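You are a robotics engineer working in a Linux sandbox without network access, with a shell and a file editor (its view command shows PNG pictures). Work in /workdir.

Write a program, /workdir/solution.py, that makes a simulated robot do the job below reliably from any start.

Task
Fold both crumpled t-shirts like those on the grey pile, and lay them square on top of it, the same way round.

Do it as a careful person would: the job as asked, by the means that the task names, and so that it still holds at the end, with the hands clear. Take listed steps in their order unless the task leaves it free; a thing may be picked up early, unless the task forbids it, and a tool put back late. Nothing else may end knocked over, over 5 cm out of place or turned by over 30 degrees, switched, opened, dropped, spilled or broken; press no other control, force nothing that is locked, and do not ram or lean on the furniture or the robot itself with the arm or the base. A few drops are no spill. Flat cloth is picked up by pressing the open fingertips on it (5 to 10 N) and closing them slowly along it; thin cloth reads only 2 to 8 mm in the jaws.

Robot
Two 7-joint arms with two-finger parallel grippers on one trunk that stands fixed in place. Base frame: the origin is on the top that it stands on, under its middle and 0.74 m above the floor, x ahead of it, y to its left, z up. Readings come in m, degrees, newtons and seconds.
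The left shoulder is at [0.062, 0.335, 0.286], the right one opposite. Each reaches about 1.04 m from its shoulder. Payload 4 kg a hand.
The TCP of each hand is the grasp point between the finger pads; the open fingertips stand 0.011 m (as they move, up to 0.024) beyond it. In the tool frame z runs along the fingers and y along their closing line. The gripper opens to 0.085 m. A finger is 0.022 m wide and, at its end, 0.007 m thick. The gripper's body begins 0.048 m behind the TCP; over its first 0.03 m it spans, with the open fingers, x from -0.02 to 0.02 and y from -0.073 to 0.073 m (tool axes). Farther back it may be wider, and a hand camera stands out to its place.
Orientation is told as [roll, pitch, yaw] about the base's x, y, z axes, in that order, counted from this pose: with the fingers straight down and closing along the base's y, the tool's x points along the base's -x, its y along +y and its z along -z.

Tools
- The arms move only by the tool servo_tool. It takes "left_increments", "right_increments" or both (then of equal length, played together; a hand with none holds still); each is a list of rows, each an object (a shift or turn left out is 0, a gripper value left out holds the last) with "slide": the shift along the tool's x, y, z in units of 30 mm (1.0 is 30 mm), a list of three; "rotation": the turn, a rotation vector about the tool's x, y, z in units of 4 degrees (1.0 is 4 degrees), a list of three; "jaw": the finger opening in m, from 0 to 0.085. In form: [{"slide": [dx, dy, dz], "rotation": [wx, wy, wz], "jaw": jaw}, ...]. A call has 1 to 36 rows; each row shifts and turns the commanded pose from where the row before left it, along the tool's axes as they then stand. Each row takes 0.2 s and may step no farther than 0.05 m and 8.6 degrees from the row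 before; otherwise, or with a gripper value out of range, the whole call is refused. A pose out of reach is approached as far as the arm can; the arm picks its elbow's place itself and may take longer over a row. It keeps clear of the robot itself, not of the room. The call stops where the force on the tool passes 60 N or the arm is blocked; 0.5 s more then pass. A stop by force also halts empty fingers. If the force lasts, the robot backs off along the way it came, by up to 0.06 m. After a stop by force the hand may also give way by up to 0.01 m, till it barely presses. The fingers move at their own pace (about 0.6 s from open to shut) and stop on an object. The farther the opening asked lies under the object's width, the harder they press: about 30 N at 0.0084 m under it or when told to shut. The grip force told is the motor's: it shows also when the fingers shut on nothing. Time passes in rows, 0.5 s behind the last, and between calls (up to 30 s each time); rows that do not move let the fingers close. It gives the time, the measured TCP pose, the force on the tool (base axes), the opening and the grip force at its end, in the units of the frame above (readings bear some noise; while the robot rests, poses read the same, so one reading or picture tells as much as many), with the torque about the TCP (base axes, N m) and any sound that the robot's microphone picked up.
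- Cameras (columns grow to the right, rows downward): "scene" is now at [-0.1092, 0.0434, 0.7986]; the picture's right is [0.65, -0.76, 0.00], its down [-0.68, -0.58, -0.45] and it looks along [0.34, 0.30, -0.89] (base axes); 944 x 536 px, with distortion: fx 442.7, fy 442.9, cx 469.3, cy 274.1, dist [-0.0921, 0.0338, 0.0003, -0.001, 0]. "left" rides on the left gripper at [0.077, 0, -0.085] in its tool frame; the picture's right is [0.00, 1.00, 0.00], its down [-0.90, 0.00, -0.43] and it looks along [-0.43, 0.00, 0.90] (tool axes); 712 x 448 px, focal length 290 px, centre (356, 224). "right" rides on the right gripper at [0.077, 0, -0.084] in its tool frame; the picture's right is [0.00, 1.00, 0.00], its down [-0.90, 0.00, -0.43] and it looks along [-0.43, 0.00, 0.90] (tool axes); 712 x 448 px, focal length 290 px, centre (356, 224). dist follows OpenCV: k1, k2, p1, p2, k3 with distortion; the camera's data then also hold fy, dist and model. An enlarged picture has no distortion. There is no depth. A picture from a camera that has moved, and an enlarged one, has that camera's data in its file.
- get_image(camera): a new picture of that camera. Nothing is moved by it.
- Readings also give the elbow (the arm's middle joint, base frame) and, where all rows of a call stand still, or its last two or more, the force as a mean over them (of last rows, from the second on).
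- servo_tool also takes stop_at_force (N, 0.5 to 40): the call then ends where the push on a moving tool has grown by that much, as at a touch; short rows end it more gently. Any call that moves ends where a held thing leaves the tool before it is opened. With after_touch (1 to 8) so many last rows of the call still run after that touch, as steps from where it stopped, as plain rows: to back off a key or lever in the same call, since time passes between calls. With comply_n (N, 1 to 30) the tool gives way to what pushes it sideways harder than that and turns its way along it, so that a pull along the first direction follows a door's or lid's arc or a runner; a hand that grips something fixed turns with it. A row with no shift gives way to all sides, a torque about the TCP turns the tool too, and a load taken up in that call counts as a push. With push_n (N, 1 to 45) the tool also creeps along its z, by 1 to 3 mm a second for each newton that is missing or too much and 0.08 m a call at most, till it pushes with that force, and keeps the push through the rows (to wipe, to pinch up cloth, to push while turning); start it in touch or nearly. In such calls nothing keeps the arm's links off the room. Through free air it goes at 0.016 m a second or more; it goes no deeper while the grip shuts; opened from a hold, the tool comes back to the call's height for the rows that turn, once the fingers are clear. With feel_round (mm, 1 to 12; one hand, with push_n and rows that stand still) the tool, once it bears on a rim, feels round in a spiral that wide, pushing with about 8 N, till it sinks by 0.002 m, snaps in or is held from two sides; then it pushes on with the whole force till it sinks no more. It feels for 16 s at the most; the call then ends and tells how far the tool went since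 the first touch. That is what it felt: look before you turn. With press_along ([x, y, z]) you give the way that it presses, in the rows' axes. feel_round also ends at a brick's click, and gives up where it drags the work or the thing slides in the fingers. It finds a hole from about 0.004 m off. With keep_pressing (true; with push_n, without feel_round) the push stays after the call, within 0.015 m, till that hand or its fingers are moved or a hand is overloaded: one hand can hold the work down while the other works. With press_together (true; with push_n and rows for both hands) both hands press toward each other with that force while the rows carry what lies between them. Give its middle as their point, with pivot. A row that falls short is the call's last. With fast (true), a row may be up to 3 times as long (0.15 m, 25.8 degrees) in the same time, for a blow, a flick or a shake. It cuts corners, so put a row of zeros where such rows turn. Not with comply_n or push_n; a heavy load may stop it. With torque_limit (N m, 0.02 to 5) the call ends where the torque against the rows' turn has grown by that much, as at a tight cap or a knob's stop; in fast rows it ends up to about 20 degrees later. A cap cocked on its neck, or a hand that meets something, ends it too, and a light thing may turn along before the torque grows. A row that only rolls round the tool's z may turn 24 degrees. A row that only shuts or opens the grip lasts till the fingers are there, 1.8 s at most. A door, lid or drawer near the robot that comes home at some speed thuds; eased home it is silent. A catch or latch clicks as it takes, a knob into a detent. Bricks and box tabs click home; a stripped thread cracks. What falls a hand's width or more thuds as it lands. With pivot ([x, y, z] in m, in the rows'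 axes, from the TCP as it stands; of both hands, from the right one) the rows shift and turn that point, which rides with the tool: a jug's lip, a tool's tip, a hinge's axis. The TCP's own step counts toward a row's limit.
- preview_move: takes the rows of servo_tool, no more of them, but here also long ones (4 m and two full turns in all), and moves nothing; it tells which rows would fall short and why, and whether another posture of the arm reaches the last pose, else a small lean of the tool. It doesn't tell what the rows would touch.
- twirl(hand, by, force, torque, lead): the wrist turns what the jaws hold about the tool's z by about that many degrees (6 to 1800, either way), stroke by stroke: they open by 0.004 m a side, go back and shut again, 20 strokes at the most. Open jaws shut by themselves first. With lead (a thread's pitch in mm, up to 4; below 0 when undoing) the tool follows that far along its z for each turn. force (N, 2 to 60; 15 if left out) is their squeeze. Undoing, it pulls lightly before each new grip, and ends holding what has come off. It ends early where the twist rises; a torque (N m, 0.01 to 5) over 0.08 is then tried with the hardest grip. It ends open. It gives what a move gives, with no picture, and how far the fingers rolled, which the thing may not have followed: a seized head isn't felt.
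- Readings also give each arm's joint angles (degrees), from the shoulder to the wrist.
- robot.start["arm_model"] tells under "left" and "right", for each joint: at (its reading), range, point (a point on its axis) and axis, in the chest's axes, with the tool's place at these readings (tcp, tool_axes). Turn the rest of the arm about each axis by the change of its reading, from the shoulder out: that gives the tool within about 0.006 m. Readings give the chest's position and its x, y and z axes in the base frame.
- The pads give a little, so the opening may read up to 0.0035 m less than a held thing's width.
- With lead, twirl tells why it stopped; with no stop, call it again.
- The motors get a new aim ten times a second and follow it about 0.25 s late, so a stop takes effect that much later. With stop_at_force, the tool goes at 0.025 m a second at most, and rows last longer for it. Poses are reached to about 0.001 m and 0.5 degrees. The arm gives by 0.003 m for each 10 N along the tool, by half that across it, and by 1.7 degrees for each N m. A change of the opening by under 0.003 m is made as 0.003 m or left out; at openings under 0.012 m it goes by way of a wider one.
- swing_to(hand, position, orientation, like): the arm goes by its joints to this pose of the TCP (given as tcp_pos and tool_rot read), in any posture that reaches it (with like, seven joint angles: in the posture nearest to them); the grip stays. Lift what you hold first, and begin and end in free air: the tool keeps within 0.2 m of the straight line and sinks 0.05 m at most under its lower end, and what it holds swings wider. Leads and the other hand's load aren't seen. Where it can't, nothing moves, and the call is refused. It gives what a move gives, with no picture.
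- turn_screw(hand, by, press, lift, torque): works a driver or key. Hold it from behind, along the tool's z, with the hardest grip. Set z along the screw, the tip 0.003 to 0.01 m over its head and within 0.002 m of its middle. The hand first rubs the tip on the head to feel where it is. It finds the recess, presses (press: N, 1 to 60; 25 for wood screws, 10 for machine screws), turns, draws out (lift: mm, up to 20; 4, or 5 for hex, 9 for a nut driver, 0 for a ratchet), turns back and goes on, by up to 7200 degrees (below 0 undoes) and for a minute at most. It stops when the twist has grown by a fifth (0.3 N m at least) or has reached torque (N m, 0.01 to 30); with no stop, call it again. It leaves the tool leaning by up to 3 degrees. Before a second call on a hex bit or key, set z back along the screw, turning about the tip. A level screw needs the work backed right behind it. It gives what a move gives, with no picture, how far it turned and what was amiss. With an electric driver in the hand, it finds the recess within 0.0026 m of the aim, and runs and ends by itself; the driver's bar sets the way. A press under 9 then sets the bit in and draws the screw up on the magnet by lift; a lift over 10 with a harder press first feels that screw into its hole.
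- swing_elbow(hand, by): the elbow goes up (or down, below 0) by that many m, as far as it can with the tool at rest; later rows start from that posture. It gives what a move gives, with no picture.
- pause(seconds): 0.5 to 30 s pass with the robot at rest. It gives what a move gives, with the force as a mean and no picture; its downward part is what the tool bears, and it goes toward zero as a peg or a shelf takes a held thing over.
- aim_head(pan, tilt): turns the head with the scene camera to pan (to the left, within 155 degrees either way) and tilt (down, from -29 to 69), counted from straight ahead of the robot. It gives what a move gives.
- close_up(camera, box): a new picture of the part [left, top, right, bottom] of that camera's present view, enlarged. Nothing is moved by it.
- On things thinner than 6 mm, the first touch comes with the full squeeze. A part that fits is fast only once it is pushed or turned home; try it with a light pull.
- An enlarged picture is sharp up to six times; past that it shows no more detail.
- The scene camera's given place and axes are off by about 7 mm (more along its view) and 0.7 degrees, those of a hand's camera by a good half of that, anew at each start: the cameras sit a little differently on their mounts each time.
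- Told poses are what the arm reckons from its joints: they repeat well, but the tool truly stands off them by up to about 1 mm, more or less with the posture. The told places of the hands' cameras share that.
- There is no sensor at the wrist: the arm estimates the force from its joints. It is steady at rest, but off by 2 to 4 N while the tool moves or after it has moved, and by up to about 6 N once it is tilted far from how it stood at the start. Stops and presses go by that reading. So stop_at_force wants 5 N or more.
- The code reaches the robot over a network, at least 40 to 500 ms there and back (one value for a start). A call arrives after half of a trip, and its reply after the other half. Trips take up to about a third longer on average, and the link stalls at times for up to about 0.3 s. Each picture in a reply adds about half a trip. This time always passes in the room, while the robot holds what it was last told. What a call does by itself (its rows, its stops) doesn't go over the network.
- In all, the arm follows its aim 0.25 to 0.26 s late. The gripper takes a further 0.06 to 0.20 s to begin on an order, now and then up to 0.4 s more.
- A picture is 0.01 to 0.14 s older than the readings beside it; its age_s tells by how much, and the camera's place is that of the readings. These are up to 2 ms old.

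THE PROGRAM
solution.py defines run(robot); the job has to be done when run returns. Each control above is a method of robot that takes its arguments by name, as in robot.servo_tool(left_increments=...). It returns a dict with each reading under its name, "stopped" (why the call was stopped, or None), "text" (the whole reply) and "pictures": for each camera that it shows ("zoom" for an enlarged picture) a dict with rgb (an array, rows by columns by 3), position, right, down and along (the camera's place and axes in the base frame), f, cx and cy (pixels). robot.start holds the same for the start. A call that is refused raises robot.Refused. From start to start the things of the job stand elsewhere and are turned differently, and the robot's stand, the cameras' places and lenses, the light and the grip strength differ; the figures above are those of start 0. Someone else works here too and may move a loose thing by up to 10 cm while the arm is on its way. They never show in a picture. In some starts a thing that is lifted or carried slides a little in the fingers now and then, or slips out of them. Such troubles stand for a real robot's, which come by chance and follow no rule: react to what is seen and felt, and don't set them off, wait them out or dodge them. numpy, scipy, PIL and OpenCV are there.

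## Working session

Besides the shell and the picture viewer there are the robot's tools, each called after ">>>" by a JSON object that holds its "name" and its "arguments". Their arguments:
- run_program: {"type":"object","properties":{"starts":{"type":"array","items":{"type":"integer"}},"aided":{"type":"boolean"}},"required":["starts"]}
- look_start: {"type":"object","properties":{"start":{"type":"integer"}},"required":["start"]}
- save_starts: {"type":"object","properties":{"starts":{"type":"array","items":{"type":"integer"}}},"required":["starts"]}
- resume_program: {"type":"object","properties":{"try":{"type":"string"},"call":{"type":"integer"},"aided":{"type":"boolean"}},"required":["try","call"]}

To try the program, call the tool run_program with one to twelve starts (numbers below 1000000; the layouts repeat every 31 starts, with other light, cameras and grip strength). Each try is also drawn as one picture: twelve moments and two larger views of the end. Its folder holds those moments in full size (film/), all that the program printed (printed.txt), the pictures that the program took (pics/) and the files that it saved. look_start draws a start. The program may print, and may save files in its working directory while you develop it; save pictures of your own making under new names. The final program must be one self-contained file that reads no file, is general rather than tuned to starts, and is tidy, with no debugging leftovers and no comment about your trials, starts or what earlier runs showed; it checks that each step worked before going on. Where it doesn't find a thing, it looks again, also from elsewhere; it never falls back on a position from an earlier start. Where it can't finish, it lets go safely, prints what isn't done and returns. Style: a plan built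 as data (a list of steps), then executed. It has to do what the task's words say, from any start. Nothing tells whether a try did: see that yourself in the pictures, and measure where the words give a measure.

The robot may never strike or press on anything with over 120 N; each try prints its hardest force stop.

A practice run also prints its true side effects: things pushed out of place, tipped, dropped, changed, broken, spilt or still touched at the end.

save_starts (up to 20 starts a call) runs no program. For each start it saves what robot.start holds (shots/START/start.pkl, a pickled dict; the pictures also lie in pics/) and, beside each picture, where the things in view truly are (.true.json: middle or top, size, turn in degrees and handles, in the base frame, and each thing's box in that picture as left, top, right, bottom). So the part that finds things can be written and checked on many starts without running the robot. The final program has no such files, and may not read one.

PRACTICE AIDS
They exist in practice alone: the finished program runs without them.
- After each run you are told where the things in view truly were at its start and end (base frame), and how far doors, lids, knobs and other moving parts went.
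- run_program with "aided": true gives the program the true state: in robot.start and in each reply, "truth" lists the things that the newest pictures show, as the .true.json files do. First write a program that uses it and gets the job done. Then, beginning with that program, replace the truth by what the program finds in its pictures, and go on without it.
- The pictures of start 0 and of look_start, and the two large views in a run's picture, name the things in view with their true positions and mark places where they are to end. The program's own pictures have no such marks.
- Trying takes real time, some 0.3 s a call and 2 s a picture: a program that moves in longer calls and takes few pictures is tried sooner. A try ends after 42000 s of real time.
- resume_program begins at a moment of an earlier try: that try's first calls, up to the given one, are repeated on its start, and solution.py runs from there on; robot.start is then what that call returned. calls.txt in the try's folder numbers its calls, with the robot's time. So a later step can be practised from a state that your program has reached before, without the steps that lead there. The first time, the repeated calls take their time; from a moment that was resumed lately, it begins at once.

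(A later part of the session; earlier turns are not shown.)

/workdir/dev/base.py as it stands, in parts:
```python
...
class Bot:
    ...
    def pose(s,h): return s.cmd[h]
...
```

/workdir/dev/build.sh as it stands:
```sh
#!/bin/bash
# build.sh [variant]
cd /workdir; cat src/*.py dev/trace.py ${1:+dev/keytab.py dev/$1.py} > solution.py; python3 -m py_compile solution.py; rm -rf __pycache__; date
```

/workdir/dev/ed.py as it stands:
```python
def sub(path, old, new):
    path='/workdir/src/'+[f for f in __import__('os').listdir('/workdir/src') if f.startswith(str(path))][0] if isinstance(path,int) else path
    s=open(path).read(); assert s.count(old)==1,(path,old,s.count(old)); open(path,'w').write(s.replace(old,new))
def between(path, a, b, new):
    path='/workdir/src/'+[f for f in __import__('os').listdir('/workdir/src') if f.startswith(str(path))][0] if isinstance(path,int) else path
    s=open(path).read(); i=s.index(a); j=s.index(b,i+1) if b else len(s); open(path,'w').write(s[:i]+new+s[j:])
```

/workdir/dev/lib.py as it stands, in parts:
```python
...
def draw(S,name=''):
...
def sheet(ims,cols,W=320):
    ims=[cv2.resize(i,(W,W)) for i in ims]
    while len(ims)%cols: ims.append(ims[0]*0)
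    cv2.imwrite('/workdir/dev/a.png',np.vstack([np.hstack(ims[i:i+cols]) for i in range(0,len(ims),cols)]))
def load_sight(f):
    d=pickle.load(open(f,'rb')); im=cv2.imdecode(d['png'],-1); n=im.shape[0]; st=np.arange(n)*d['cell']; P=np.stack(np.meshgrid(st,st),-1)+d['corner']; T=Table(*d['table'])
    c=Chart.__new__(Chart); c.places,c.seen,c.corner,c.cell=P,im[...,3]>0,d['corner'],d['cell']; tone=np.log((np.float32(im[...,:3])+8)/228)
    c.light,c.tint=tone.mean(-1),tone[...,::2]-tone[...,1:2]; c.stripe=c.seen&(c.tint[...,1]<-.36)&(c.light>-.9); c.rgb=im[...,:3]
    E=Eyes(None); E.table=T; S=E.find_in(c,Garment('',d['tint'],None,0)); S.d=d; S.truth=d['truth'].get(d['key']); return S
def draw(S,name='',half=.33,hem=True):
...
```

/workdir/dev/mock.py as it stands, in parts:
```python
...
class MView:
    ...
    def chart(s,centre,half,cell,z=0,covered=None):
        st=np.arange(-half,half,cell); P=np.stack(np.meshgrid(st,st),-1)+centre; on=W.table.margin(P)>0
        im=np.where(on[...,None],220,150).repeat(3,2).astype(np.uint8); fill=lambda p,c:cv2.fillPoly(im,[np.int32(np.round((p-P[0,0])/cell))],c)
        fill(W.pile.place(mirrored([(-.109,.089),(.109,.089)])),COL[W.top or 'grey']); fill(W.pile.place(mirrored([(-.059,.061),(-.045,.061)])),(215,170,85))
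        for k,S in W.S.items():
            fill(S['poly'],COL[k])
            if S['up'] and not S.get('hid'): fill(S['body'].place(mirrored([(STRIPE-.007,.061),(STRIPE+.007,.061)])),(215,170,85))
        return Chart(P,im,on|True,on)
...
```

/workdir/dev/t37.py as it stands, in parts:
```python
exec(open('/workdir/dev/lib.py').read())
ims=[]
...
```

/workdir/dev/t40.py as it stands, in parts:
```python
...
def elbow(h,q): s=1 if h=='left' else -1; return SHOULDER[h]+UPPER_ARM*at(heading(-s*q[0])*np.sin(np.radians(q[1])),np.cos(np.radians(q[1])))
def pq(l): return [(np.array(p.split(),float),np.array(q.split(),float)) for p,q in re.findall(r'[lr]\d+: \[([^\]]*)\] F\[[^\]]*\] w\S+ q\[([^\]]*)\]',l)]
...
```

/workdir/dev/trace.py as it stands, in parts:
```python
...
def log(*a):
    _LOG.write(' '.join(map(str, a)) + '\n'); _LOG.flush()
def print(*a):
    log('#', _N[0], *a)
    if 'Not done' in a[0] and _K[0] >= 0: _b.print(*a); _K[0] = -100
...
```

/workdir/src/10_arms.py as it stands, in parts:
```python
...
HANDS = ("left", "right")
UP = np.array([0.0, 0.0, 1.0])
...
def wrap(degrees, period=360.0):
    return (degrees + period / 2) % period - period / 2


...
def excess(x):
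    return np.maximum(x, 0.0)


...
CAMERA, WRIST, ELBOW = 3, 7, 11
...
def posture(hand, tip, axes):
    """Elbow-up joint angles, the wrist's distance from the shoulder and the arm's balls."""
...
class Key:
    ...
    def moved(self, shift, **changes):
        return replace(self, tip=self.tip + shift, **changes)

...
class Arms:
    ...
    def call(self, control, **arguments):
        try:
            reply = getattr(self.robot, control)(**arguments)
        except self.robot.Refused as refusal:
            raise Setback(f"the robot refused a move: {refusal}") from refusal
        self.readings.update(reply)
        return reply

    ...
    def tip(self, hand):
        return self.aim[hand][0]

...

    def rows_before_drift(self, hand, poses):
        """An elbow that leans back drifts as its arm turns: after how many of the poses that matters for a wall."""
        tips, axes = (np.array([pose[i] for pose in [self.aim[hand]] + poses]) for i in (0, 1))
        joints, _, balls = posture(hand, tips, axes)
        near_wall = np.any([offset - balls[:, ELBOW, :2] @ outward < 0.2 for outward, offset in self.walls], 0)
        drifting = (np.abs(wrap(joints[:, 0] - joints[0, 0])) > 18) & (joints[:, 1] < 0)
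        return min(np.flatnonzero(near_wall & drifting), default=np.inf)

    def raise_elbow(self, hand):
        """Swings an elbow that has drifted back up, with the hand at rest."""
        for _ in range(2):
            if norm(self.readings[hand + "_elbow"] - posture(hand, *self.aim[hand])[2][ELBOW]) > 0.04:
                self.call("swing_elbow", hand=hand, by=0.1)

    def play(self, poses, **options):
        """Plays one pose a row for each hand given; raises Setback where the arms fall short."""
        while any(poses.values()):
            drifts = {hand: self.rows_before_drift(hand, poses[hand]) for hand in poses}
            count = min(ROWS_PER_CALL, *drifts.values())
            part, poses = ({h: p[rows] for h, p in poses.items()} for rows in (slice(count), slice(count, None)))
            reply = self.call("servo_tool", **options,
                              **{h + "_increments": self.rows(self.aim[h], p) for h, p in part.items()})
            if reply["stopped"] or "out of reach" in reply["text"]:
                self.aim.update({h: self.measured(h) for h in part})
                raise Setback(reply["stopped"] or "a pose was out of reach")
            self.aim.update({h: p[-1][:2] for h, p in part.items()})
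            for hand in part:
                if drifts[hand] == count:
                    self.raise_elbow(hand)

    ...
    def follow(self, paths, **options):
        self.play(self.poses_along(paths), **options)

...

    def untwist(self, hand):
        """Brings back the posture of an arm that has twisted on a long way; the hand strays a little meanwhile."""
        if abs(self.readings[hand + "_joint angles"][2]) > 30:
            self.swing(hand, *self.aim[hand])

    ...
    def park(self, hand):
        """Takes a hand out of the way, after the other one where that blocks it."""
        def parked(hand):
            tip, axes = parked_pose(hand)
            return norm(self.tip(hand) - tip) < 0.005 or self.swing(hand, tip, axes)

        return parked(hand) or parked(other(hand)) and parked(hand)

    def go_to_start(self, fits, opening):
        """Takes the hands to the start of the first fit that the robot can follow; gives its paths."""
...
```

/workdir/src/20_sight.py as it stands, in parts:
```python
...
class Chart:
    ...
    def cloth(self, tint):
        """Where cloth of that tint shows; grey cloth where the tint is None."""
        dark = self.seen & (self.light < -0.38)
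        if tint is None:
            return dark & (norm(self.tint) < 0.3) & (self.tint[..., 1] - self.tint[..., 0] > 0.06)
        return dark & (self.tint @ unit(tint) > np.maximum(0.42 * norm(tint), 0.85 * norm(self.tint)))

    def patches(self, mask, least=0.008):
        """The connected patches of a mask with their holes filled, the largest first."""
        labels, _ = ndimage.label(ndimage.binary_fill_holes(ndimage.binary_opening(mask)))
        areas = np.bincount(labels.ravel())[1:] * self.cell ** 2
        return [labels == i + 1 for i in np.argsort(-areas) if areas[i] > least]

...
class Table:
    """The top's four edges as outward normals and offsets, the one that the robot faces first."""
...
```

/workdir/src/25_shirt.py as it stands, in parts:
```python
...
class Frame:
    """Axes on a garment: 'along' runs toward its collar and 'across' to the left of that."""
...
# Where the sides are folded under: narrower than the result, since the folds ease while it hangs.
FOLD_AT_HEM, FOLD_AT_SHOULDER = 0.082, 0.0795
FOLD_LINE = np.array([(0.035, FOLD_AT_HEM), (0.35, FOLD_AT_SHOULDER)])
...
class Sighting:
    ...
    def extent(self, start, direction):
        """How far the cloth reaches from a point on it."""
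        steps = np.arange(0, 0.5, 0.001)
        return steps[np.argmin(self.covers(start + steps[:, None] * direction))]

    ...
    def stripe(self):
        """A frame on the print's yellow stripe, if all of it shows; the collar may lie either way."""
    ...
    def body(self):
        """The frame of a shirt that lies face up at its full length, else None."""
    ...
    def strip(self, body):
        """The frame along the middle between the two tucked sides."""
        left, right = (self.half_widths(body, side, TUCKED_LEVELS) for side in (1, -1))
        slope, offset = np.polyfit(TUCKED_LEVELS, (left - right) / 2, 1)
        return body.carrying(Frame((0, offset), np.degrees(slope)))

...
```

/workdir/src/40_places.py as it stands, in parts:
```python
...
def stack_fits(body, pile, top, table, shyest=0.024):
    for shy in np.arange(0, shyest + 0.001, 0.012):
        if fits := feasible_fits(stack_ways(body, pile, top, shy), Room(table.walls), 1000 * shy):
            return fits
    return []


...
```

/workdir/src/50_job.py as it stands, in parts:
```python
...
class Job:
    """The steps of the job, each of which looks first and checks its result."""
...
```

View /workdir/dev/a.png

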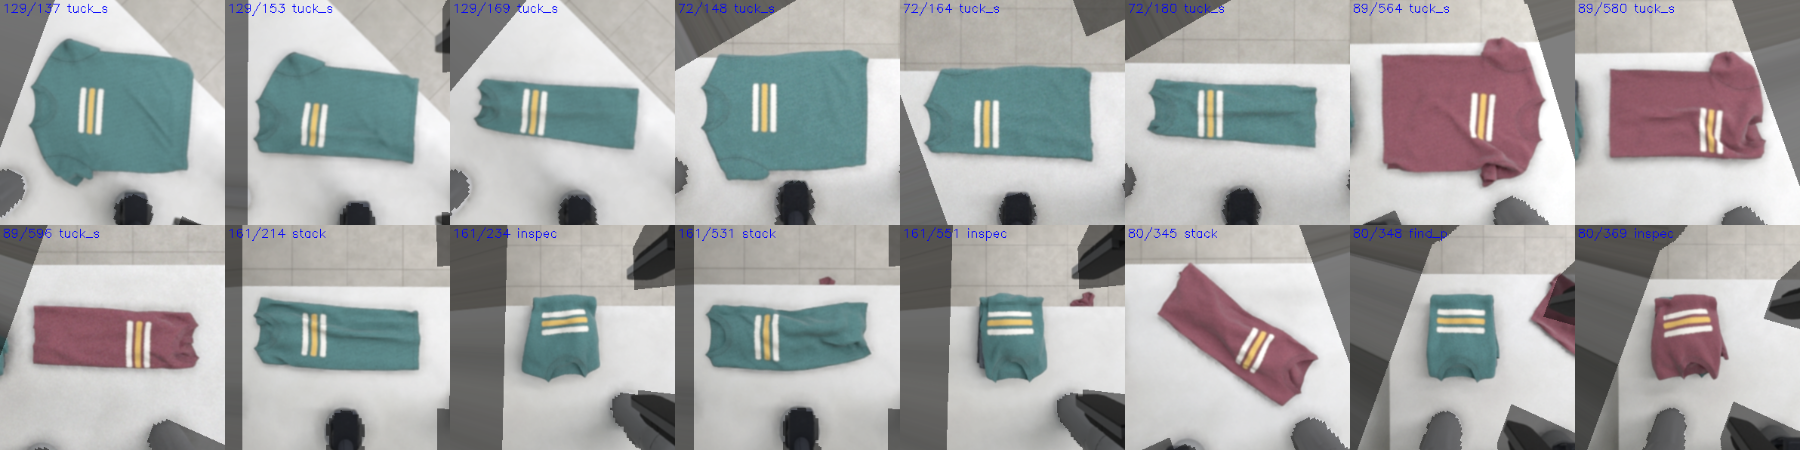

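```bash
cd /workdir && export OMP_NUM_THREADS=1; cat > /tmp/g.py <<'EOF'
exec(open('/workdir/dev/lib.py').read())
ims=[]
for f in ('129/s0169','72/s0180','89/s0596'):
    S=load_sight(f'/workdir/runs/044_start{f}.pkl'); c=S.chart
    print(f,[(round(p.sum()*c.cell**2,5),np.sqrt(12*np.linalg.eigvalsh(np.cov(c.places[p].T)))) for p in c.patches(c.stripe&S.patch,1e-5)], S.stripe() and [S.extent(S.stripe().origin,s*S.stripe().along) for s in (1,-1)])
    c.rgb=c.rgb.copy(); c.rgb[S.patch&~ndimage.binary_erosion(S.patch)]=(255,0,0); c.rgb[c.cloth(S.d['tint'])|c.stripe,2]=200; ims.append(draw(S,f,.25))
sheet(ims,3,400)
EOF
python3 /tmp/g.py; grep -n "sight red\|^# " runs/044_start161/log.txt | cut -c1-130 | head -32;  sed -n '/^# 234/,/^\[275\]/p' runs/044_start161/log.txt | grep "servo\|swing\|sight\|^#" | cut -c1-190
```

```text
129/s0169 [(np.float64(0.00161), array([0.014, 0.113]))] [np.float64(0.008), np.float64(0.14)]
72/s0180 [(np.float64(0.00185), array([0.015, 0.119]))] [np.float64(0.276), np.float64(0.009000000000000001)]
89/s0596 [(np.float64(0.00201), array([0.017, 0.119]))] [np.float64(0.01), np.float64(0.015)]
18:  sight red [ 0.182 -0.073] 0 None
38:  sight red [ 0.182 -0.069] 0 None
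39:# 34 r272 haul [('r', 21.3, 0.7), ('l', 21.3, 0.7)]
49:#  REFUSED swing_to the robot refused a move: it found no way there; nothing moved {'position': array([-0.3 , -0.48,  0.62]), '
58:  sight red [ 0.082 -0.503] 57 None
62:# 54 r617 haul [('l', 4.9, 0.6), ('l', 5.0, 0.5)]
82:# 72 r990 ends [('rl', 9.4, 0.2), ('rl', 9.7, 0.4)]
102:# 90 r1362 hem [('lr', 2.1, 0.3), ('lr', 2.4, 0.2)]
125:# 111 r1671 sleeves [('rl', 13.1, 1.0), ('rl', 13.3, 1.0)]
129:#  REFUSED swing_to the robot refused a move: it found no way there; nothing moved {'position': array([0.07, 0.14, 0.18]), 'li
146:# 130 r2168 hem [('lr', 2.3, 0.4), ('lr', 2.6, 0.4)]
172:# 153 r2528 tuck [('rl', 1.4, 0.2)]
190:# 169 r2695 tuck [('rl', 0.3, 0.1)]
216:# 191 r2868 tow_pile [('l', 0.0, 0.0), ('l', 0.0, 0.0)]
228:# 201 r2889 tow_pile [('l', 0.0, 0.0), ('l', 0.0, 0.0)]
248:# 217 r2921 stack [('lr', 13.5, 0.6)]
267:# 234 Setback in 'check the first shirt on the pile': the first shirt sticks out at a side
274:  sight red [ 0.098 -0.498] 60 None
278:# 242 r3333 haul [('l', 9.6, 0.7), ('l', 11.6, 0.7)]
286:# 249 Setback in 'have the first shirt on the table': stopped in row 14 (left hand): the held thing left the tool; the command
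294:# 255 r3625 haul [('l', 9.6, 0.7), ('l', 11.5, 0.7)]
315:# 274 r4039 haul [('r', 3.6, 0.2), ('r', 3.6, 0.2)]
333:# 290 r4338 ends [('lr', 9.7, 0.7), ('lr', 9.9, 0.7)]
353:# 308 r4713 ends [('lr', 8.9, 0.3), ('lr', 9.1, 0.3)]
373:# 326 r4982 haul [('l', 4.1, 0.3), ('r', 4.5, 0.4)]
391:# 342 r5170 ends [('rl', 9.4, 0.6), ('rl', 9.6, 0.6)]
411:# 360 r5442 haul [('l', 3.8, 0.5), ('l', 4.3, 0.6)]
429:# 376 r5639 ends [('rl', 9.6, 0.6), ('rl', 9.6, 0.6)]
449:# 394 r5858 haul [('l', 3.7, 0.2), ('l', 3.7, 0.2)]
467:# 410 r6025 ends [('rl', 8.9, 0.5), ('rl', 9.0, 0.5)]
489:# 430 r6218 hem [('lr', 2.5, 0.4), ('lr', 2.8, 0.4)]
512:# 451 r6404 sleeves [('rl', 12.1, 0.7), ('rl', 12.3, 0.8)]
# 234 Setback in 'check the first shirt on the pile': the first shirt sticks out at a side
[235] servo_t r1/3314 t793.8  l1: [0.294 0.507 0.333] F[ 0  0 -1] w0.0853 q[-28  -2   4  99   5  84 -58] r1: [ 0.5  -0.33  0.3 ] F[-1 -2 -2] w0.0265 q[ 0 18  1 82  0 80  0]
[236] swing_t r2/3316 t797.9  l0: [0.5   0.329 0.3  ] F[-1  1  1] w0.0853 q[ 0 18  0 81  0 81  0]
[237] swing_t r4/3320 t804.5  l0: [ 0.016 -0.334  0.448] F[-1  2 -1] w0.0853 q[99 36 -1 32 12 90 -7]
[239] swing_t r2/3323 t808.5  l0: [ 0.034 -0.317  0.446] F[-1  2  0] w0.0853 q[102  35   0  33  18  92 -48]
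  sight red [ 0.098 -0.498] 60 None
[241] swing_t r6/3330 t818.0  l0: [0.221 0.542 0.48 ] F[0 0 1] w0.0853 q[-59  -8   5  78 -10 106  71]
  sight tea [0.275 0.533] 0 None
# 242 r3333 haul [('l', 9.6, 0.7), ('l', 11.6, 0.7)]
[243] swing_t r4/3337 t825.9  l0: [0.5   0.33  0.299] F[-1 -1  1] w0.0853 q[ 0 18  0 82  0 80  0]
[244] servo_t r1/3338 t827.7  l1: [0.5  0.33 0.3 ] F[-3 -1  1] w0.0351 q[ 0 18  0 82  0 80  0]
[245] swing_t r2/3341 t831.3  l0: [0.22  0.566 0.198] F[ 0 -1  2] w0.0351 q[-51   4   5 120   0  57  -2]
[248] servo_t r5/3347 t834.3  l4: [0.22  0.566 0.068] F[-1  0  3] w0.0351 q[-55  20   1 132  -1  29  -1]
[249] servo_t r258/3606 t843.9 stopped in row 14 (left hand): the held thing left the tool; the commanded pose is now the measured one l14: [0.22  0.566 0.064] F[-2  0  0] w0.0 q[-55  21   1
# 249 Setback in 'have the first shirt on the table': stopped in row 14 (left hand): the held thing left the tool; the commanded pose is now the measured one
[250] servo_t r6/3612 t845.4  l1: [0.22  0.566 0.064] F[-2  0  0] w0.026 q[-55  21   1 132  -1  28  -1]
[251] servo_t r4/3615 t846.9  l3: [0.22  0.566 0.161] F[-1  1 -1] w0.026 q[-54   8   2 124   0  50  -2] r3: [ 0.5  -0.33  0.3 ] F[-1 -2 -2] w0.0265 q[ 0 18  1 82  0 80  0]
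[252] swing_t r2/3618 t850.4  l0: [0.5  0.33 0.3 ] F[-2  1  1] w0.026 q[ 0 18  0 82  0 80  0]
[253] servo_t r1/3619 t852.3  l1: [0.5  0.33 0.3 ] F[-2  1  1] w0.0853 q[ 0 18  0 82  0 80  0]
[254] swing_t r3/3622 t857.1  l0: [0.219 0.542 0.48 ] F[1 2 0] w0.0853 q[-62  -7   4  78 -10 106  72]
  sight tea [0.274 0.533] 0 None
# 255 r3625 haul [('l', 9.6, 0.7), ('l', 11.5, 0.7)]
[256] swing_t r4/3629 t864.8  l0: [0.5   0.33  0.299] F[-2  2  1] w0.0853 q[ 0 18  0 82  0 80  0]
[257] servo_t r1/3630 t866.4  l1: [0.5  0.33 0.3 ] F[-1  2  0] w0.0452 q[ 0 18  0 82  0 80  0]
[258] swing_t r2/3632 t870.0  l0: [0.219 0.566 0.199] F[ 1  0 -1] w0.0452 q[-52   4   4 120   0  57  -2]
[261] servo_t r1/3635 t873.0  l4: [0.218 0.566 0.068] F[-2  1  0] w0.0452 q[-56  20   1 132  -1  28  -1]
[262] servo_t r113/3748 t877.8  l14: [0.219 0.566 0.063] F[ 0  0 -2] w0.0075 q[-56  21   1 133  -1  27  -1]
[263] servo_t r81/3829 t881.6  l14: [0.262 0.565 0.599] F[-2 -1  0] w0.0075 q[-51  -5  -2  54   1 112  -5]
[264] servo_t r107/3936 t887.2  l23: [ 0.235 -0.203  0.014] F[-2  2  6] w0.0044 q[ -91  -62 -131   71  -48   73   -7]
[265] servo_t r73/4009 t890.6  l7: [ 0.229 -0.213  0.062] F[ 1  0 -1] w0.0265 q[ -90  -60 -129   68  -46   79  -10]
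[266] servo_t r12/4021 t892.3  l3: [ 0.236 -0.202  0.173] F[-1 -1  0] w0.0265 q[ -88  -51 -125   64  -41   87  -13]
[267] swing_t r4/4026 t899.6  l0: [0.5   0.33  0.299] F[ 0 -2  1] w0.0265 q[-1 18 -1 82  0 80  0]
[268] servo_t r1/4027 t901.4  r1: [ 0.5  -0.33  0.3 ] F[-1 -1 -1] w0.0848 q[ 0 18  1 82  0 80  0]
[269] swing_t r3/4030 t905.8  r0: [0.229 0.13  0.479] F[-1  0 -1] w0.0848 q[ 68  20  -3  47   2 103   0]
[271] swing_t r3/4033 t910.8  r0: [ 0.5  -0.33  0.3 ] F[0 0 1] w0.0848 q[ 1 18  2 82 -1 80  1]
[272] servo_t r1/4034 t912.6  l1: [0.5  0.33 0.3 ] F[ 0 -2  1] w0.0853 q[-1 18 -1 82  0 80  0]
[273] swing_t r2/4037 t916.6  l0: [ 0.268 -0.113  0.48 ] F[ 0  1 -1] w0.0853 q[ 62  20  -3  47   0 103   5]
  sight tea [ 0.228 -0.126] 0 None
# 274 r4039 haul [('r', 3.6, 0.2), ('r', 3.6, 0.2)]
[275] swing_t r3/4043 t922.8  l0: [0.5  0.33 0.3 ] F[-1 -1  1] w0.0853 q[ 1 18  2 82 -1 80  1]
```

View /workdir/dev/a.png

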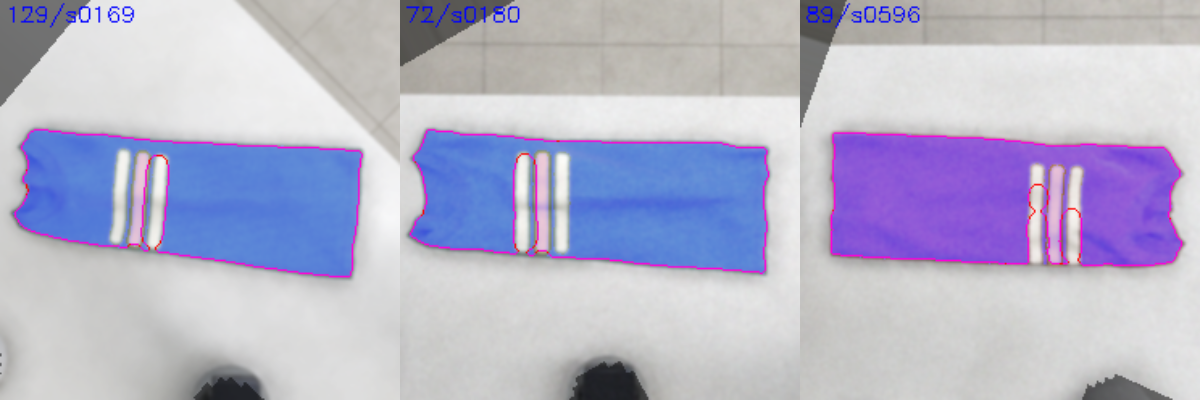

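```bash
cd /workdir && export OMP_NUM_THREADS=1; sed -n '39,58p' runs/044_start161/log.txt | grep "servo\|swing\|^#" | cut -c1-200; ls runs/044_start161/pics | grep -v json | tr '\n' ' ' | sed 's/.png//g;s/.jpg//g;s/_left/l/g;s/_right/r/g;s/_scene/s/g' | cut -c1-700; cat > /tmp/g.py <<'EOF'
exec(open('/workdir/dev/lib.py').read())
ims=[]
for f in sorted(glob.glob('/workdir/runs/044_start161/s*.pkl'))[3:]:
    S=load_sight(f); n=int(f[-8:-4])
    if S.d['key']=='fol' or 72<n<239 or 240<n<270: continue
    im=np.ascontiguousarray(cv2.resize(np.rot90(S.chart.rgb[::-1,:,::-1]),(300,300))); cv2.putText(im,str(n),(5,20),0,.7,(0,0,255),2); ims.append(im)
ims=ims[:18]; ims+=[0*ims[0]]*(-len(ims)%6)
cv2.imwrite('/workdir/dev/a.png',cv2.resize(np.vstack([np.hstack(ims[i:i+6]) for i in range(0,len(ims),6)]),None,fx=.8,fy=.8))
EOF
python3 /tmp/g.py
```

```text
# 34 r272 haul [('r', 21.3, 0.7), ('l', 21.3, 0.7)]
[35] swing_t r5/277 t175.9  l0: [0.499 0.33  0.299] F[ 0 -1  1] w0.0853 q[ 1 18  2 82 -1 80  1]
[36] servo_t r1/279 t177.6  r1: [ 0.5  -0.33  0.3 ] F[-1  0  2] w0.0356 q[ 0 18  0 82  0 80  0]
[37] swing_t r2/281 t181.6  r0: [ 0.238 -0.172  0.158] F[ 0  0 -1] w0.0356 q[ 51   5  -4 129  13  52  55]
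[40] servo_t r3/286 t184.5  r4: [ 0.237 -0.172  0.028] F[-1  0  0] w0.0356 q[ 64  29   4 137  28  25  32]
[41] servo_t r54/339 t188.9  r14: [ 0.238 -0.172  0.027] F[-3 -1 -2] w0.0039 q[ 64  29   4 138  28  25  32]
[42] servo_t r109/448 t197.1  r36: [-0.272 -0.486  0.58 ] F[0 0 0] w0.0039 q[-47 -11  72  57  33 111 118]
[43] servo_t r16/464 t198.4  r1: [-0.31  -0.481  0.601] F[-1  1 -1] w0.0039 q[-31 -12  89  50  37 112 121]
#  REFUSED swing_to the robot refused a move: it found no way there; nothing moved {'position': array([-0.3 , -0.48,  0.62]), 'like': array([-145.13,    3.73,    0.  ,   48.18,   16.09,  106.5 ,  131.
[45] servo_t r87/557 t204.8  r20: [ 0.271 -0.483  0.012] F[-1  1  0] w0.0039 q[-34  30   8 136 -19  20 123]
[46] servo_t r40/597 t208.3  r7: [ 0.281 -0.487  0.061] F[-2  1  0] w0.026 q[-29  22  12 132 -14  32 118]
[47] servo_t r1/598 t209.9  r3: [ 0.27  -0.481  0.171] F[ 0  0 -1] w0.026 q[-24   5  15 125  -4  54 106]
[48] swing_t r5/603 t216.4  r0: [ 0.5   -0.33   0.299] F[-3  0  0] w0.026 q[ 1 18  2 82 -1 80  1]
[49] swing_t r3/606 t222.0  l0: [-0.021 -0.294  0.446] F[ 0 -1  0] w0.0853 q[ 99  25   0  50   5  79 -10]
[51] swing_t r1/609 t224.5  l0: [ 0.001 -0.316  0.447] F[-2  0  0] w0.0853 q[102  32   2  39  11  86  -8]
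000l 000r 000s 002s 004s 006s 008s 010s 015r 019l 022l 025l 028l 033r 036r 039r 043l 046l 052r 067l 069l 071l 077l 090r 092r 099r 100l 105s 112r 119l 120r 132l 136r 144r 145l 150s 157l 164l 165r 176l 181r 183r 189r 190l 200r 207r 208l 217r 222l 224l 235l 245l 248r 252l 258l 259r 270l 274l 276l 278l 284l 292l 298l 308r 313l 318r 327l 329l 336l 337r 341s 348r 354l 355r 359s 366r 371l 381r 383r 389r 390l 394s 401r 406l 415r 417r 424r 425l 429s 436r 441l 450r 452r 459r 460l 464s 466s 473r 479l 480r 491l 495r 501r 502l 506s 513l 519l 520r 530l 535r 541r 542l 551r 557r 558l 568r 572l 574l 577r 580l 586l 587r 598l 600l 602s 604s 606s 608s 610s 612l 614l 616l 618s 620s 622s 624s 626s 630l 632s 634s 
```

View /workdir/dev/a.png

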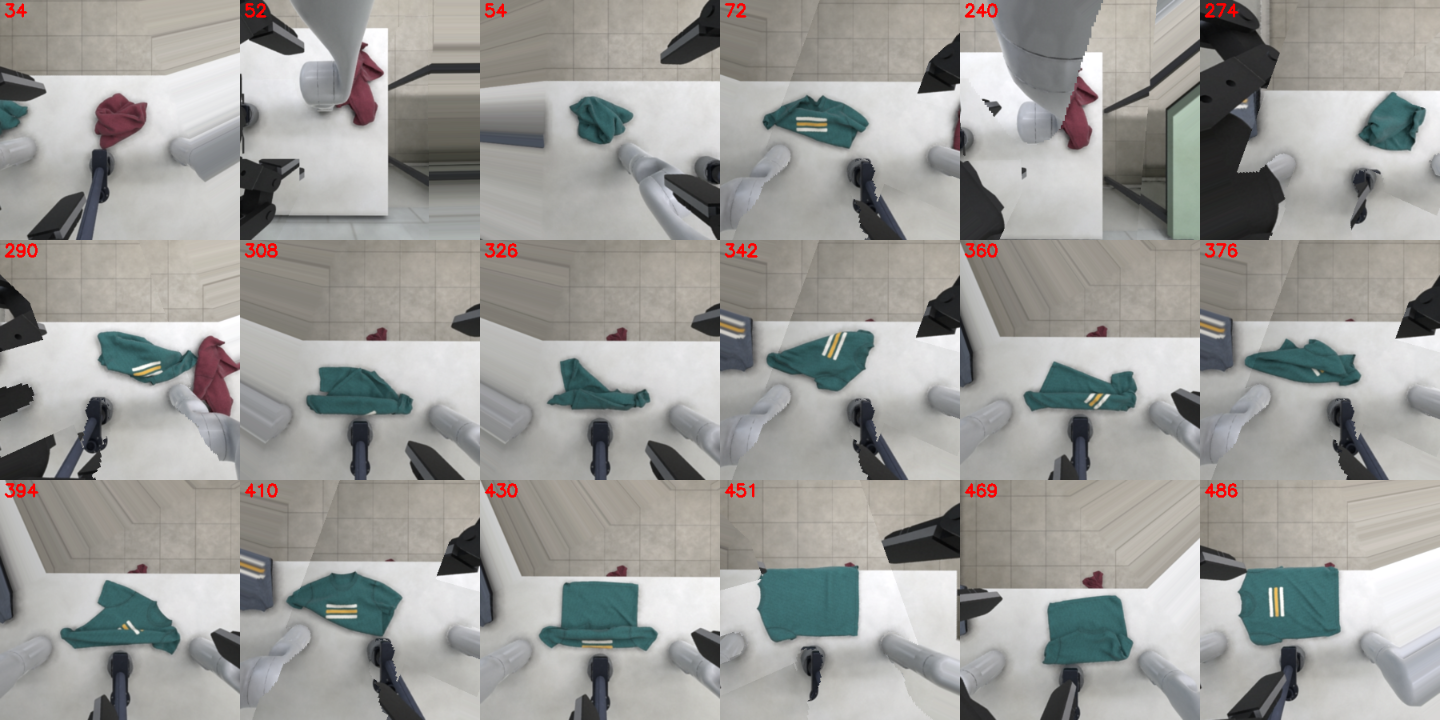

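```bash
cd /workdir && export OMP_NUM_THREADS=1; sed -n '/^# 290 r/,/^# 308/p' runs/044_start161/log.txt | grep "servo" | sed -n '3,5p' | sed 's/q\[[^]]*\]//g' | cut -c1-200;  python3 dev/t6.py '044*' | cut -c1-260
```

```text
[299] servo_t r112/4477 t997.7  l14: [ 0.306 -0.004  0.024] F[-1 -1  0] w0.0031  r14: [ 0.212 -0.386  0.028] F[-1  1 -2] w0.0031 
[300] servo_t r138/4615 t1004.6  l29: [0.126 0.199 0.109] F[-1 -1  2] w0.0031  r29: [ 0.126 -0.194  0.11 ] F[0 1 0] w0.0031 
[302] servo_t r29/4651 t1007.1  l4: [0.126 0.2   0.009] F[-1 -1  7] w0.0031  r4: [ 0.126 -0.194  0.009] F[-1 -1  6] w0.0031 
129/370  strip 157 157 153 153 149 151 s113 | pack 163 167 182 192 180 s123 rect 193 242 fill 0.85
129/609  strip 159 163 157 151 159 163 s105 | pack 167 176 186 193 189 s121 rect 194 232 fill 0.88
154/141  strip 149 151 149 151 154 153 s109 | pack 161 168 184 199 207 s120 rect 207 227 fill 0.83
154/310  strip 169 171 167 163 163 165 s113 | pack 164 172 183 191 188 s120 rect 191 218 fill 0.88
161/217  strip 157 162 165 170 167 168 s108 | pack 170 173 188 198 205 s119 rect 205 223 fill 0.83
161/534  strip 153 159 157 166 165 163 s114 | pack 164 168 164 168 164 s114 rect 171 233 fill 0.89
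193/436  strip 170 167 160 159 163 165 s114 | pack 163 176 186 196 199 s122 rect 200 221 fill 0.86
 64/155  strip 163 167 162 161 162 159 s112 | pack 165 176 182 188 188 s123 rect 189 228 fill 0.87
 64/316  strip 171 168 163 157 154 150 s116 | pack 161 163 164 158 149 s118 rect 167 208 fill 0.90
 66/194  strip 170 170 165 163 170 169 s114 | pack 162 177 186 197 198 s118 rect 199 224 fill 0.87
 66/438  strip 169 172 171 167 169 160 s113 | pack 174 173 179 184 180 s122 rect 183 212 fill 0.89
 71/194  strip 167 167 163 161 161 159 s112 | pack 169 178 187 193 191 s123 rect 194 237 fill 0.88
 71/318  strip 169 171 161 159 155 153 s113 | pack 166 177 186 188 178 s125 rect 190 226 fill 0.89
 72/404  strip 171 173 169 167 161 155 s119 | pack 168 181 199 196 173 s122 rect 203 220 fill 0.84
 80/144  strip 164 164 162 160 160 160 s116 | pack 164 169 179 191 180 s123 rect 192 227 fill 0.87
 80/348  strip 158 159 150 161 165 167 s104 | pack 163 171 184 196 196 s123 rect 200 222 fill 0.83
80 535 ?
 88/186  strip 162 169 171 168 172 173 s113 | pack 174 181 189 195 198 s122 rect 198 227 fill 0.89
 88/313  strip 159 163 161 161 163 167 s115 | pack 167 170 175 180 170 s119 rect 180 220 fill 0.90
89 140 ?
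 89/442  strip 164 166 165 169 171 169 s110 | pack 170 179 194 196 188 s124 rect 198 226 fill 0.88
 90/189  strip 164 171 175 170 168 168 s113 | pack 170 179 181 192 192 s123 rect 192 232 fill 0.88
 90/360  strip 173 173 169 161 155 157 s109 | pack 166 172 178 176 171 s117 rect 179 219 fill 0.90
```

View /workdir/dev/a.png

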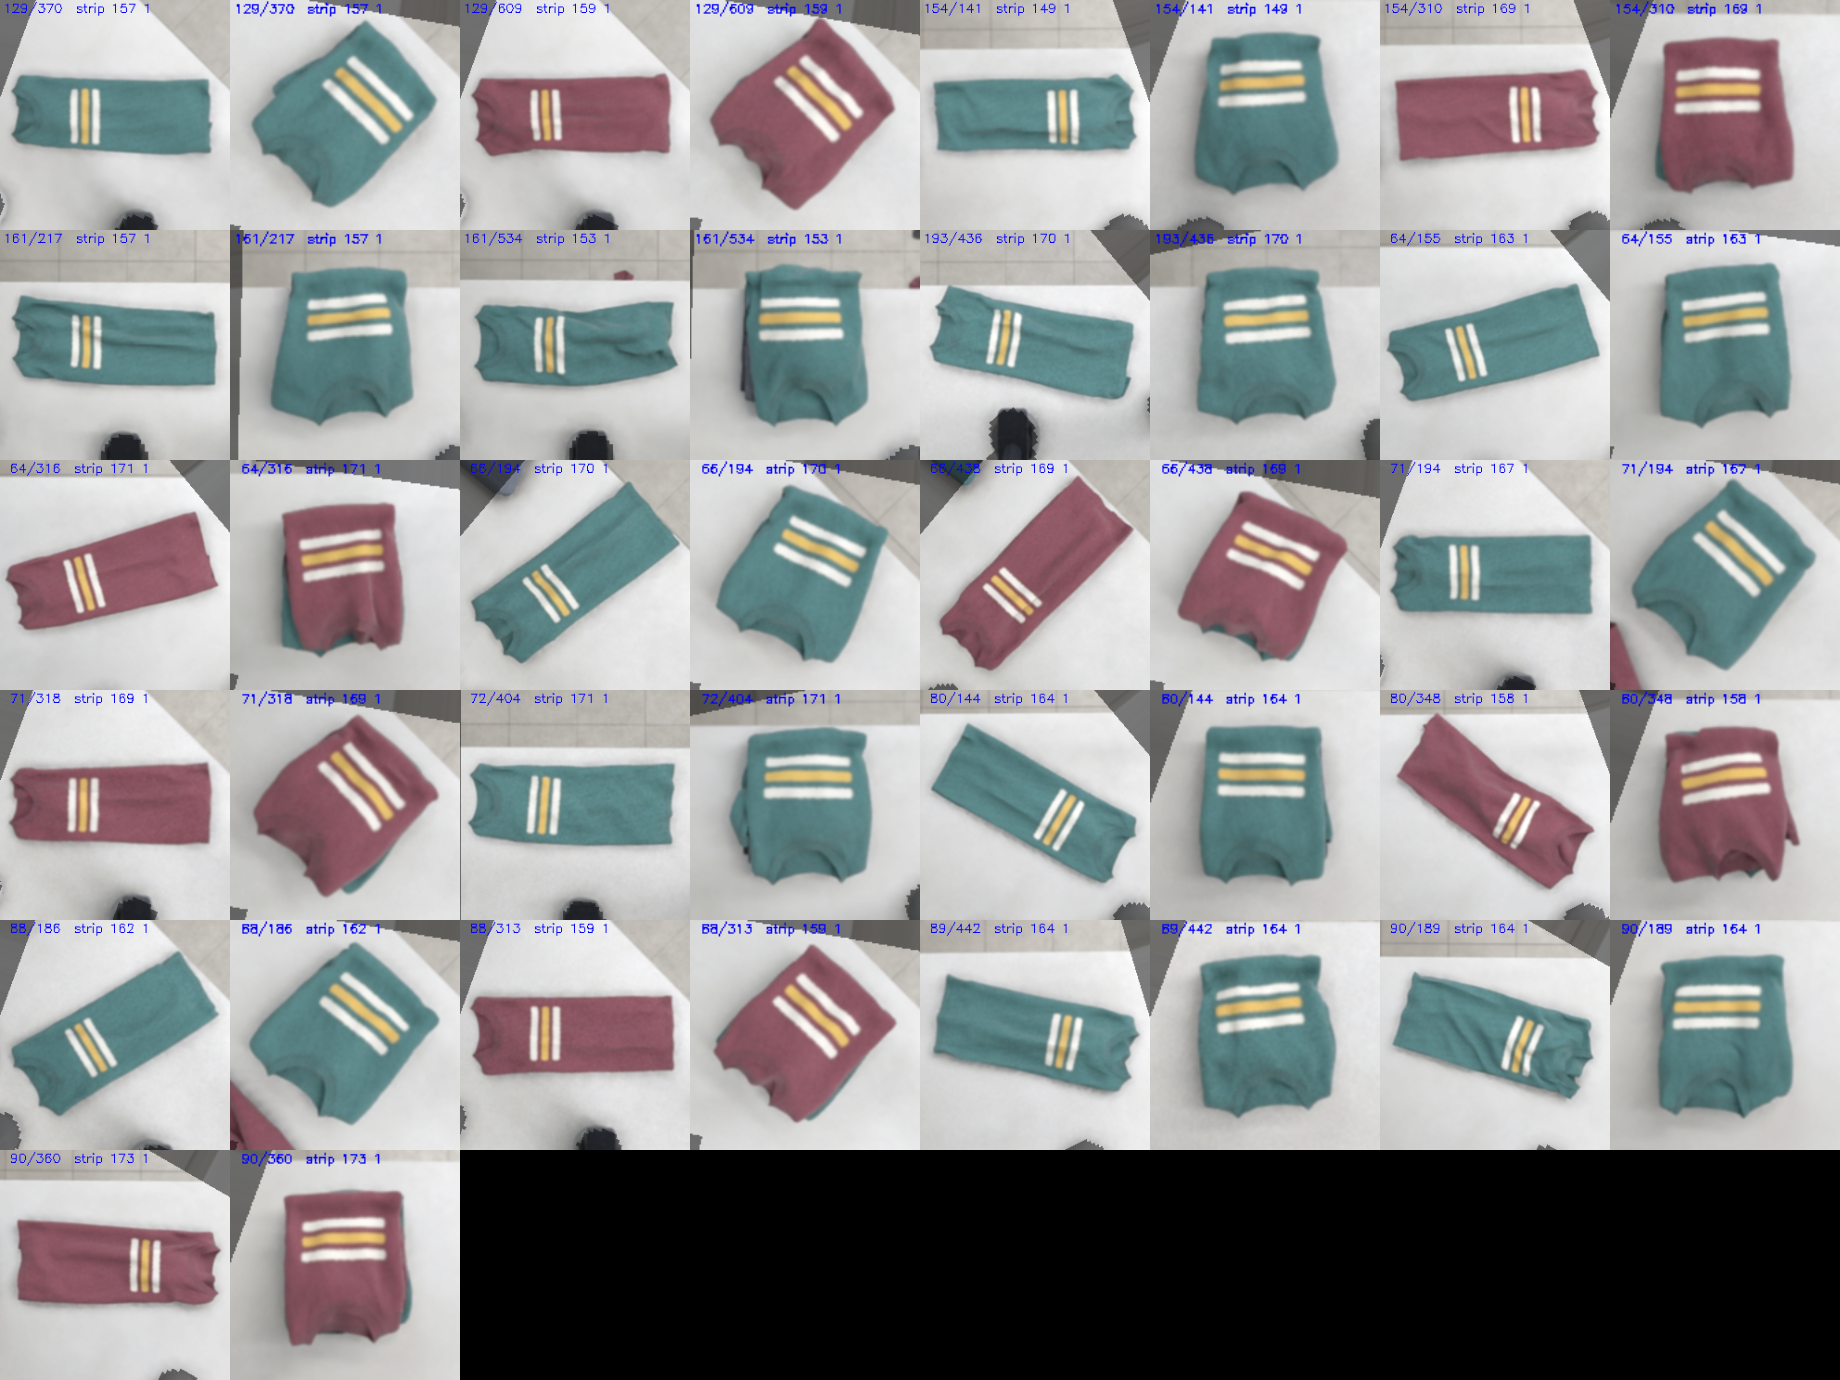

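```bash
cd /workdir && export OMP_NUM_THREADS=1 && cat > /tmp/e1.py <<'EOF'
exec(open('dev/ed.py').read())
sub(25,"FOLD_AT_HEM, FOLD_AT_SHOULDER = 0.082, 0.0795","FOLD_AT_HEM, FOLD_AT_SHOULDER = 0.083, 0.0805")
between(10,"    def rows_before_drift(","    def play(",'''    def rows_before_twist(self, hand, poses):
        """An upper arm that leans back twists as the arm turns: after how many poses that matters for a wall."""
        tips, axes = (np.array([pose[i] for pose in [self.aim[hand]] + poses]) for i in (0, 1))
        joints, _, balls = posture(hand, tips, axes)
        near_wall = np.any([offset - balls[:, ELBOW, :2] @ outward < 0.2 for outward, offset in self.walls], 0)
        twisting = (np.abs(wrap(joints[:, 0] - joints[0, 0])) > 15) & (joints[:, 1] < 0)
        return min(np.flatnonzero(near_wall & twisting), default=np.inf)

''')
sub(10,"drifts = {hand: self.rows_before_drift(","safe = {hand: self.rows_before_twist(")
sub(10,"*drifts.values()","*safe.values()")
sub(10,'''                if drifts[hand] == count:
                    self.raise_elbow(hand)''','''                if safe[hand] == count:
                    self.untwist(hand, 10)''')
sub(10,'''    def untwist(self, hand):
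        """Brings back the posture of an arm that has twisted on a long way; the hand strays a little meanwhile."""
        if abs(self.readings[hand + "_joint angles"][2]) > 30:''','''    def untwist(self, hand, allowed=30):
        """Brings the elbow back up where the upper arm has twisted by more than is allowed."""
        if abs(self.readings[hand + "_joint angles"][2]) > allowed:''')
EOF
python3 /tmp/e1.py; cat > /tmp/g.py <<'EOF'
exec(open('/workdir/dev/lib.py').read())
C={}
for d,n,y,x in (('044_start89',140,.175,.329),('044_start89',442,.175,.329),('044_start90',189,.175,.329),('044_start90',360,.175,.329),('044_start80',535,.275,.329),('044_start80',144,.275,.329),('044_start154',141,.225,.279),('041_start123',302,.225,.279)):
    fs=[f for f in sorted(glob.glob(f'/workdir/runs/{d}/s*.pkl')) if int(f[-8:-4])<=n]; S=load_sight(fs[-2]); B=S.strip(S.body())
    C.setdefault(y,[]).append((S.table.normals.tolist(),S.table.offsets.tolist(),B.origin.tolist(),float(B.collar),x,.04 if S.d['key']=='tea' else .065))
open('/workdir/dev/v9.py','w').write(f'''
CASES={C}
def variant(robot):
  job = Job(robot); job.arms.call('aim_head', pan=30, tilt=62)
  for h in HANDS: job.arms.park(h)
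  y = next(t['centre'][1] for t in job.arms.call('get_image', camera='scene')['truth'] if t['name'][0] == 'f'); y = min(CASES, key=lambda k: abs(k - y))
  for N, O, o, c, x, top in CASES[y]:
    T = job.eyes.table = Table(np.array(N), np.array(O)); job.arms.walls = T.walls
    f = stack_fits(Frame(np.array(o), c), Frame(np.array([x, y]), 181), top, T)[0]
    f.paths = {{h: k[:1] + [q.moved(excess(.1 - q.tip[2]) * UP) for q in k[2:]] for h, k in f.paths.items()}}
    try:
        p = job.arms.go_to_start([f], .008)
        job.arms.follow({{h: k[1:] for h, k in p.items()}})
    except Setback as e: log('#', e)
''')
EOF
python3 /tmp/g.py; dev/build.sh v9
```

```text
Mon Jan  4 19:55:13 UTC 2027
```

>>> {"name": "run_program", "arguments": {"starts": [27,18,30], "aided": true}}

```text
start 27: the program ran to its end; ended at 173 s after 56 calls; force stops 0; side effects: none; picture: runs/045_start27/film.png
truly, at the start (base frame, m): red t-shirt middle [0.296, -0.739, 0.026], its own corners (two of the hem, then the upper outer ends) [[0.281, -0.728, 0.001], [0.297, -0.793, 0.001], [0.308, -0.834, 0.005], [0.253, -0.65, 0.001]], the middle of its top edge [0.264, -0.85, 0.001], 24% lying open; teal t-shirt middle [0.348, -0.12, 0.026], its own corners (two of the hem, then the upper outer ends) [[0.363, -0.132, 0.001], [0.348, -0.067, 0.001], [0.338, -0.026, 0.005], [0.388, -0.211, 0.001]], the middle of its top edge [0.383, -0.011, 0.001], 24% lying open; folded grey t-shirt middle [0.329, 0.175, 0.031], turned 91.0 degrees; folded grey t-shirt middle [0.33, 0.184, 0.01], turned 89.0 degrees
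truly, at the end (base frame, m): teal t-shirt middle [0.348, -0.12, 0.026], its own corners (two of the hem, then the upper outer ends) [[0.363, -0.132, 0.001], [0.348, -0.067, 0.001], [0.338, -0.026, 0.005], [0.388, -0.211, 0.001]], the middle of its top edge [0.383, -0.011, 0.001], 24% lying open; folded grey t-shirt middle [0.329, 0.175, 0.031], turned 91.0 degrees; folded grey t-shirt middle [0.33, 0.184, 0.01], turned 89.0 degrees

start 18: the program ran to its end; ended at 88 s after 29 calls; force stops 0; side effects: none; picture: runs/045_start18/film.png
truly, at the start (base frame, m): red t-shirt middle [0.31, -0.684, 0.026], its own corners (two of the hem, then the upper outer ends) [[0.291, -0.684, 0.001], [0.344, -0.725, 0.001], [0.378, -0.75, 0.005], [0.22, -0.641, 0.001]], the middle of its top edge [0.353, -0.79, 0.001], 24% lying open; teal t-shirt middle [0.338, -0.014, 0.026], its own corners (two of the hem, then the upper outer ends) [[0.349, -0.03, 0.001], [0.355, 0.037, 0.001], [0.358, 0.079, 0.005], [0.349, -0.113, 0.001]], the middle of its top edge [0.406, 0.079, 0.001], 24% lying open
truly, at the end (base frame, m): red t-shirt middle [0.31, -0.684, 0.026], its own corners (two of the hem, then the upper outer ends) [[0.291, -0.684, 0.001], [0.344, -0.725, 0.001], [0.378, -0.75, 0.005], [0.22, -0.641, 0.001]], the middle of its top edge [0.353, -0.79, 0.001], 24% lying open; teal t-shirt middle [0.338, -0.014, 0.026], its own corners (two of the hem, then the upper outer ends) [[0.349, -0.03, 0.001], [0.355, 0.037, 0.001], [0.358, 0.079, 0.005], [0.349, -0.113, 0.001]], the middle of its top edge [0.406, 0.079, 0.001], 24% lying open; folded grey t-shirt middle [0.329, 0.275, 0.031], turned 91.0 degrees; folded grey t-shirt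 middle [0.33, 0.284, 0.01], turned 89.0 degrees

start 30: the program ran to its end; ended at 89 s after 29 calls; force stops 0; side effects: none; picture: runs/045_start30/film.png
truly, at the start (base frame, m): red t-shirt middle [0.216, -0.677, 0.026], its own corners (two of the hem, then the upper outer ends) [[0.197, -0.678, 0.001], [0.251, -0.718, 0.001], [0.285, -0.743, 0.005], [0.127, -0.634, 0.001]], the middle of its top edge [0.261, -0.783, 0.001], 24% lying open; teal t-shirt middle [0.285, -0.056, 0.026], its own corners (two of the hem, then the upper outer ends) [[0.297, -0.07, 0.001], [0.297, -0.003, 0.001], [0.296, 0.039, 0.005], [0.305, -0.153, 0.001]], the middle of its top edge [0.343, 0.044, 0.001], 24% lying open
truly, at the end (base frame, m): teal t-shirt middle [0.285, -0.056, 0.026], its own corners (two of the hem, then the upper outer ends) [[0.297, -0.07, 0.001], [0.297, -0.003, 0.001], [0.296, 0.039, 0.005], [0.305, -0.153, 0.001]], the middle of its top edge [0.343, 0.044, 0.001], 24% lying open; folded grey t-shirt middle [0.279, 0.225, 0.031], turned 91.0 degrees; folded grey t-shirt middle [0.28, 0.233, 0.01], turned 89.0 degrees
```

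```bash
cd /workdir && cat > dev/t45.py <<'EOF'
__name__='x'
exec(open('/workdir/dev/t40.py').read())
for d in sorted(glob.glob('/workdir/runs/'+sys.argv[1])):
    for part in re.split(r'^# \d+ r\d+ ',open(d+'/log.txt').read(),flags=re.M)[1:]:
        if not part.startswith(('variant','stack')): continue
        o=[]
        for l in part.split('preview')[-1].split('\n')[1:]:
            if 'sight' in l: break
            if l.startswith('#') or 'stopped' in l: o.append(l[:90])
            elif ' l' in l and pq(l): q=pq(l)[0][1]; o.append(f"{'U' if 'swing_t' in l else ''}{q[0]:.0f},{q[1]:.0f},{q[2]:.0f}:{elbow('left',q)[1]*100:.0f}")
        print(d[-3:],*o)
EOF
python3 dev/t45.py '045*'
```

```text
t18 49,-3,-5:35 50,-9,13:38 U36,-8,1:36 32,-10,14:37 U18,-10,3:35 1,29,22:33 3,15,24:32
t18 58,-5,6:36 66,-11,24:40 U37,-9,0:37 34,-11,12:37 U19,-10,0:35 16,-8,10:35 U6,-7,2:34 -4,21,15:34 -4,16,16:34
t27 64,-3,2:35 78,-10,32:40 U42,-7,2:36 49,-10,22:39 U24,-9,1:36 31,-8,21:36 U7,-7,0:34 3,-7,10:33 U-4,-7,4:33 -6,15,-1:34
t27 52,-2,-4:34 59,-9,20:39 U37,-7,1:36 31,-7,14:36 U18,-6,2:34 13,-7,12:34 U2,-7,2:33 -1,15,6:33
t27 46,-2,-6:34 48,-7,13:37 U33,-7,0:36 27,-6,12:35 U14,-6,0:34 9,-7,10:34 5,16,14:32
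t27 61,-3,0:35 72,-12,26:41 U39,-10,0:38 40,-10,14:38 U24,-9,1:36 20,-8,13:35 U6,-8,1:34 1,14,9:33
t30 63,-5,1:36 72,-14,22:43 U42,-12,-1:39 50,-15,24:41 U20,-12,1:36 23,-7,21:35 U6,-6,5:33 -3,9,6:33
t30 63,-5,3:36 68,-12,23:41 U41,-10,1:38 49,-13,24:40 U20,-11,1:36 27,-8,23:36 U4,-7,3:33 0,8,9:33
```

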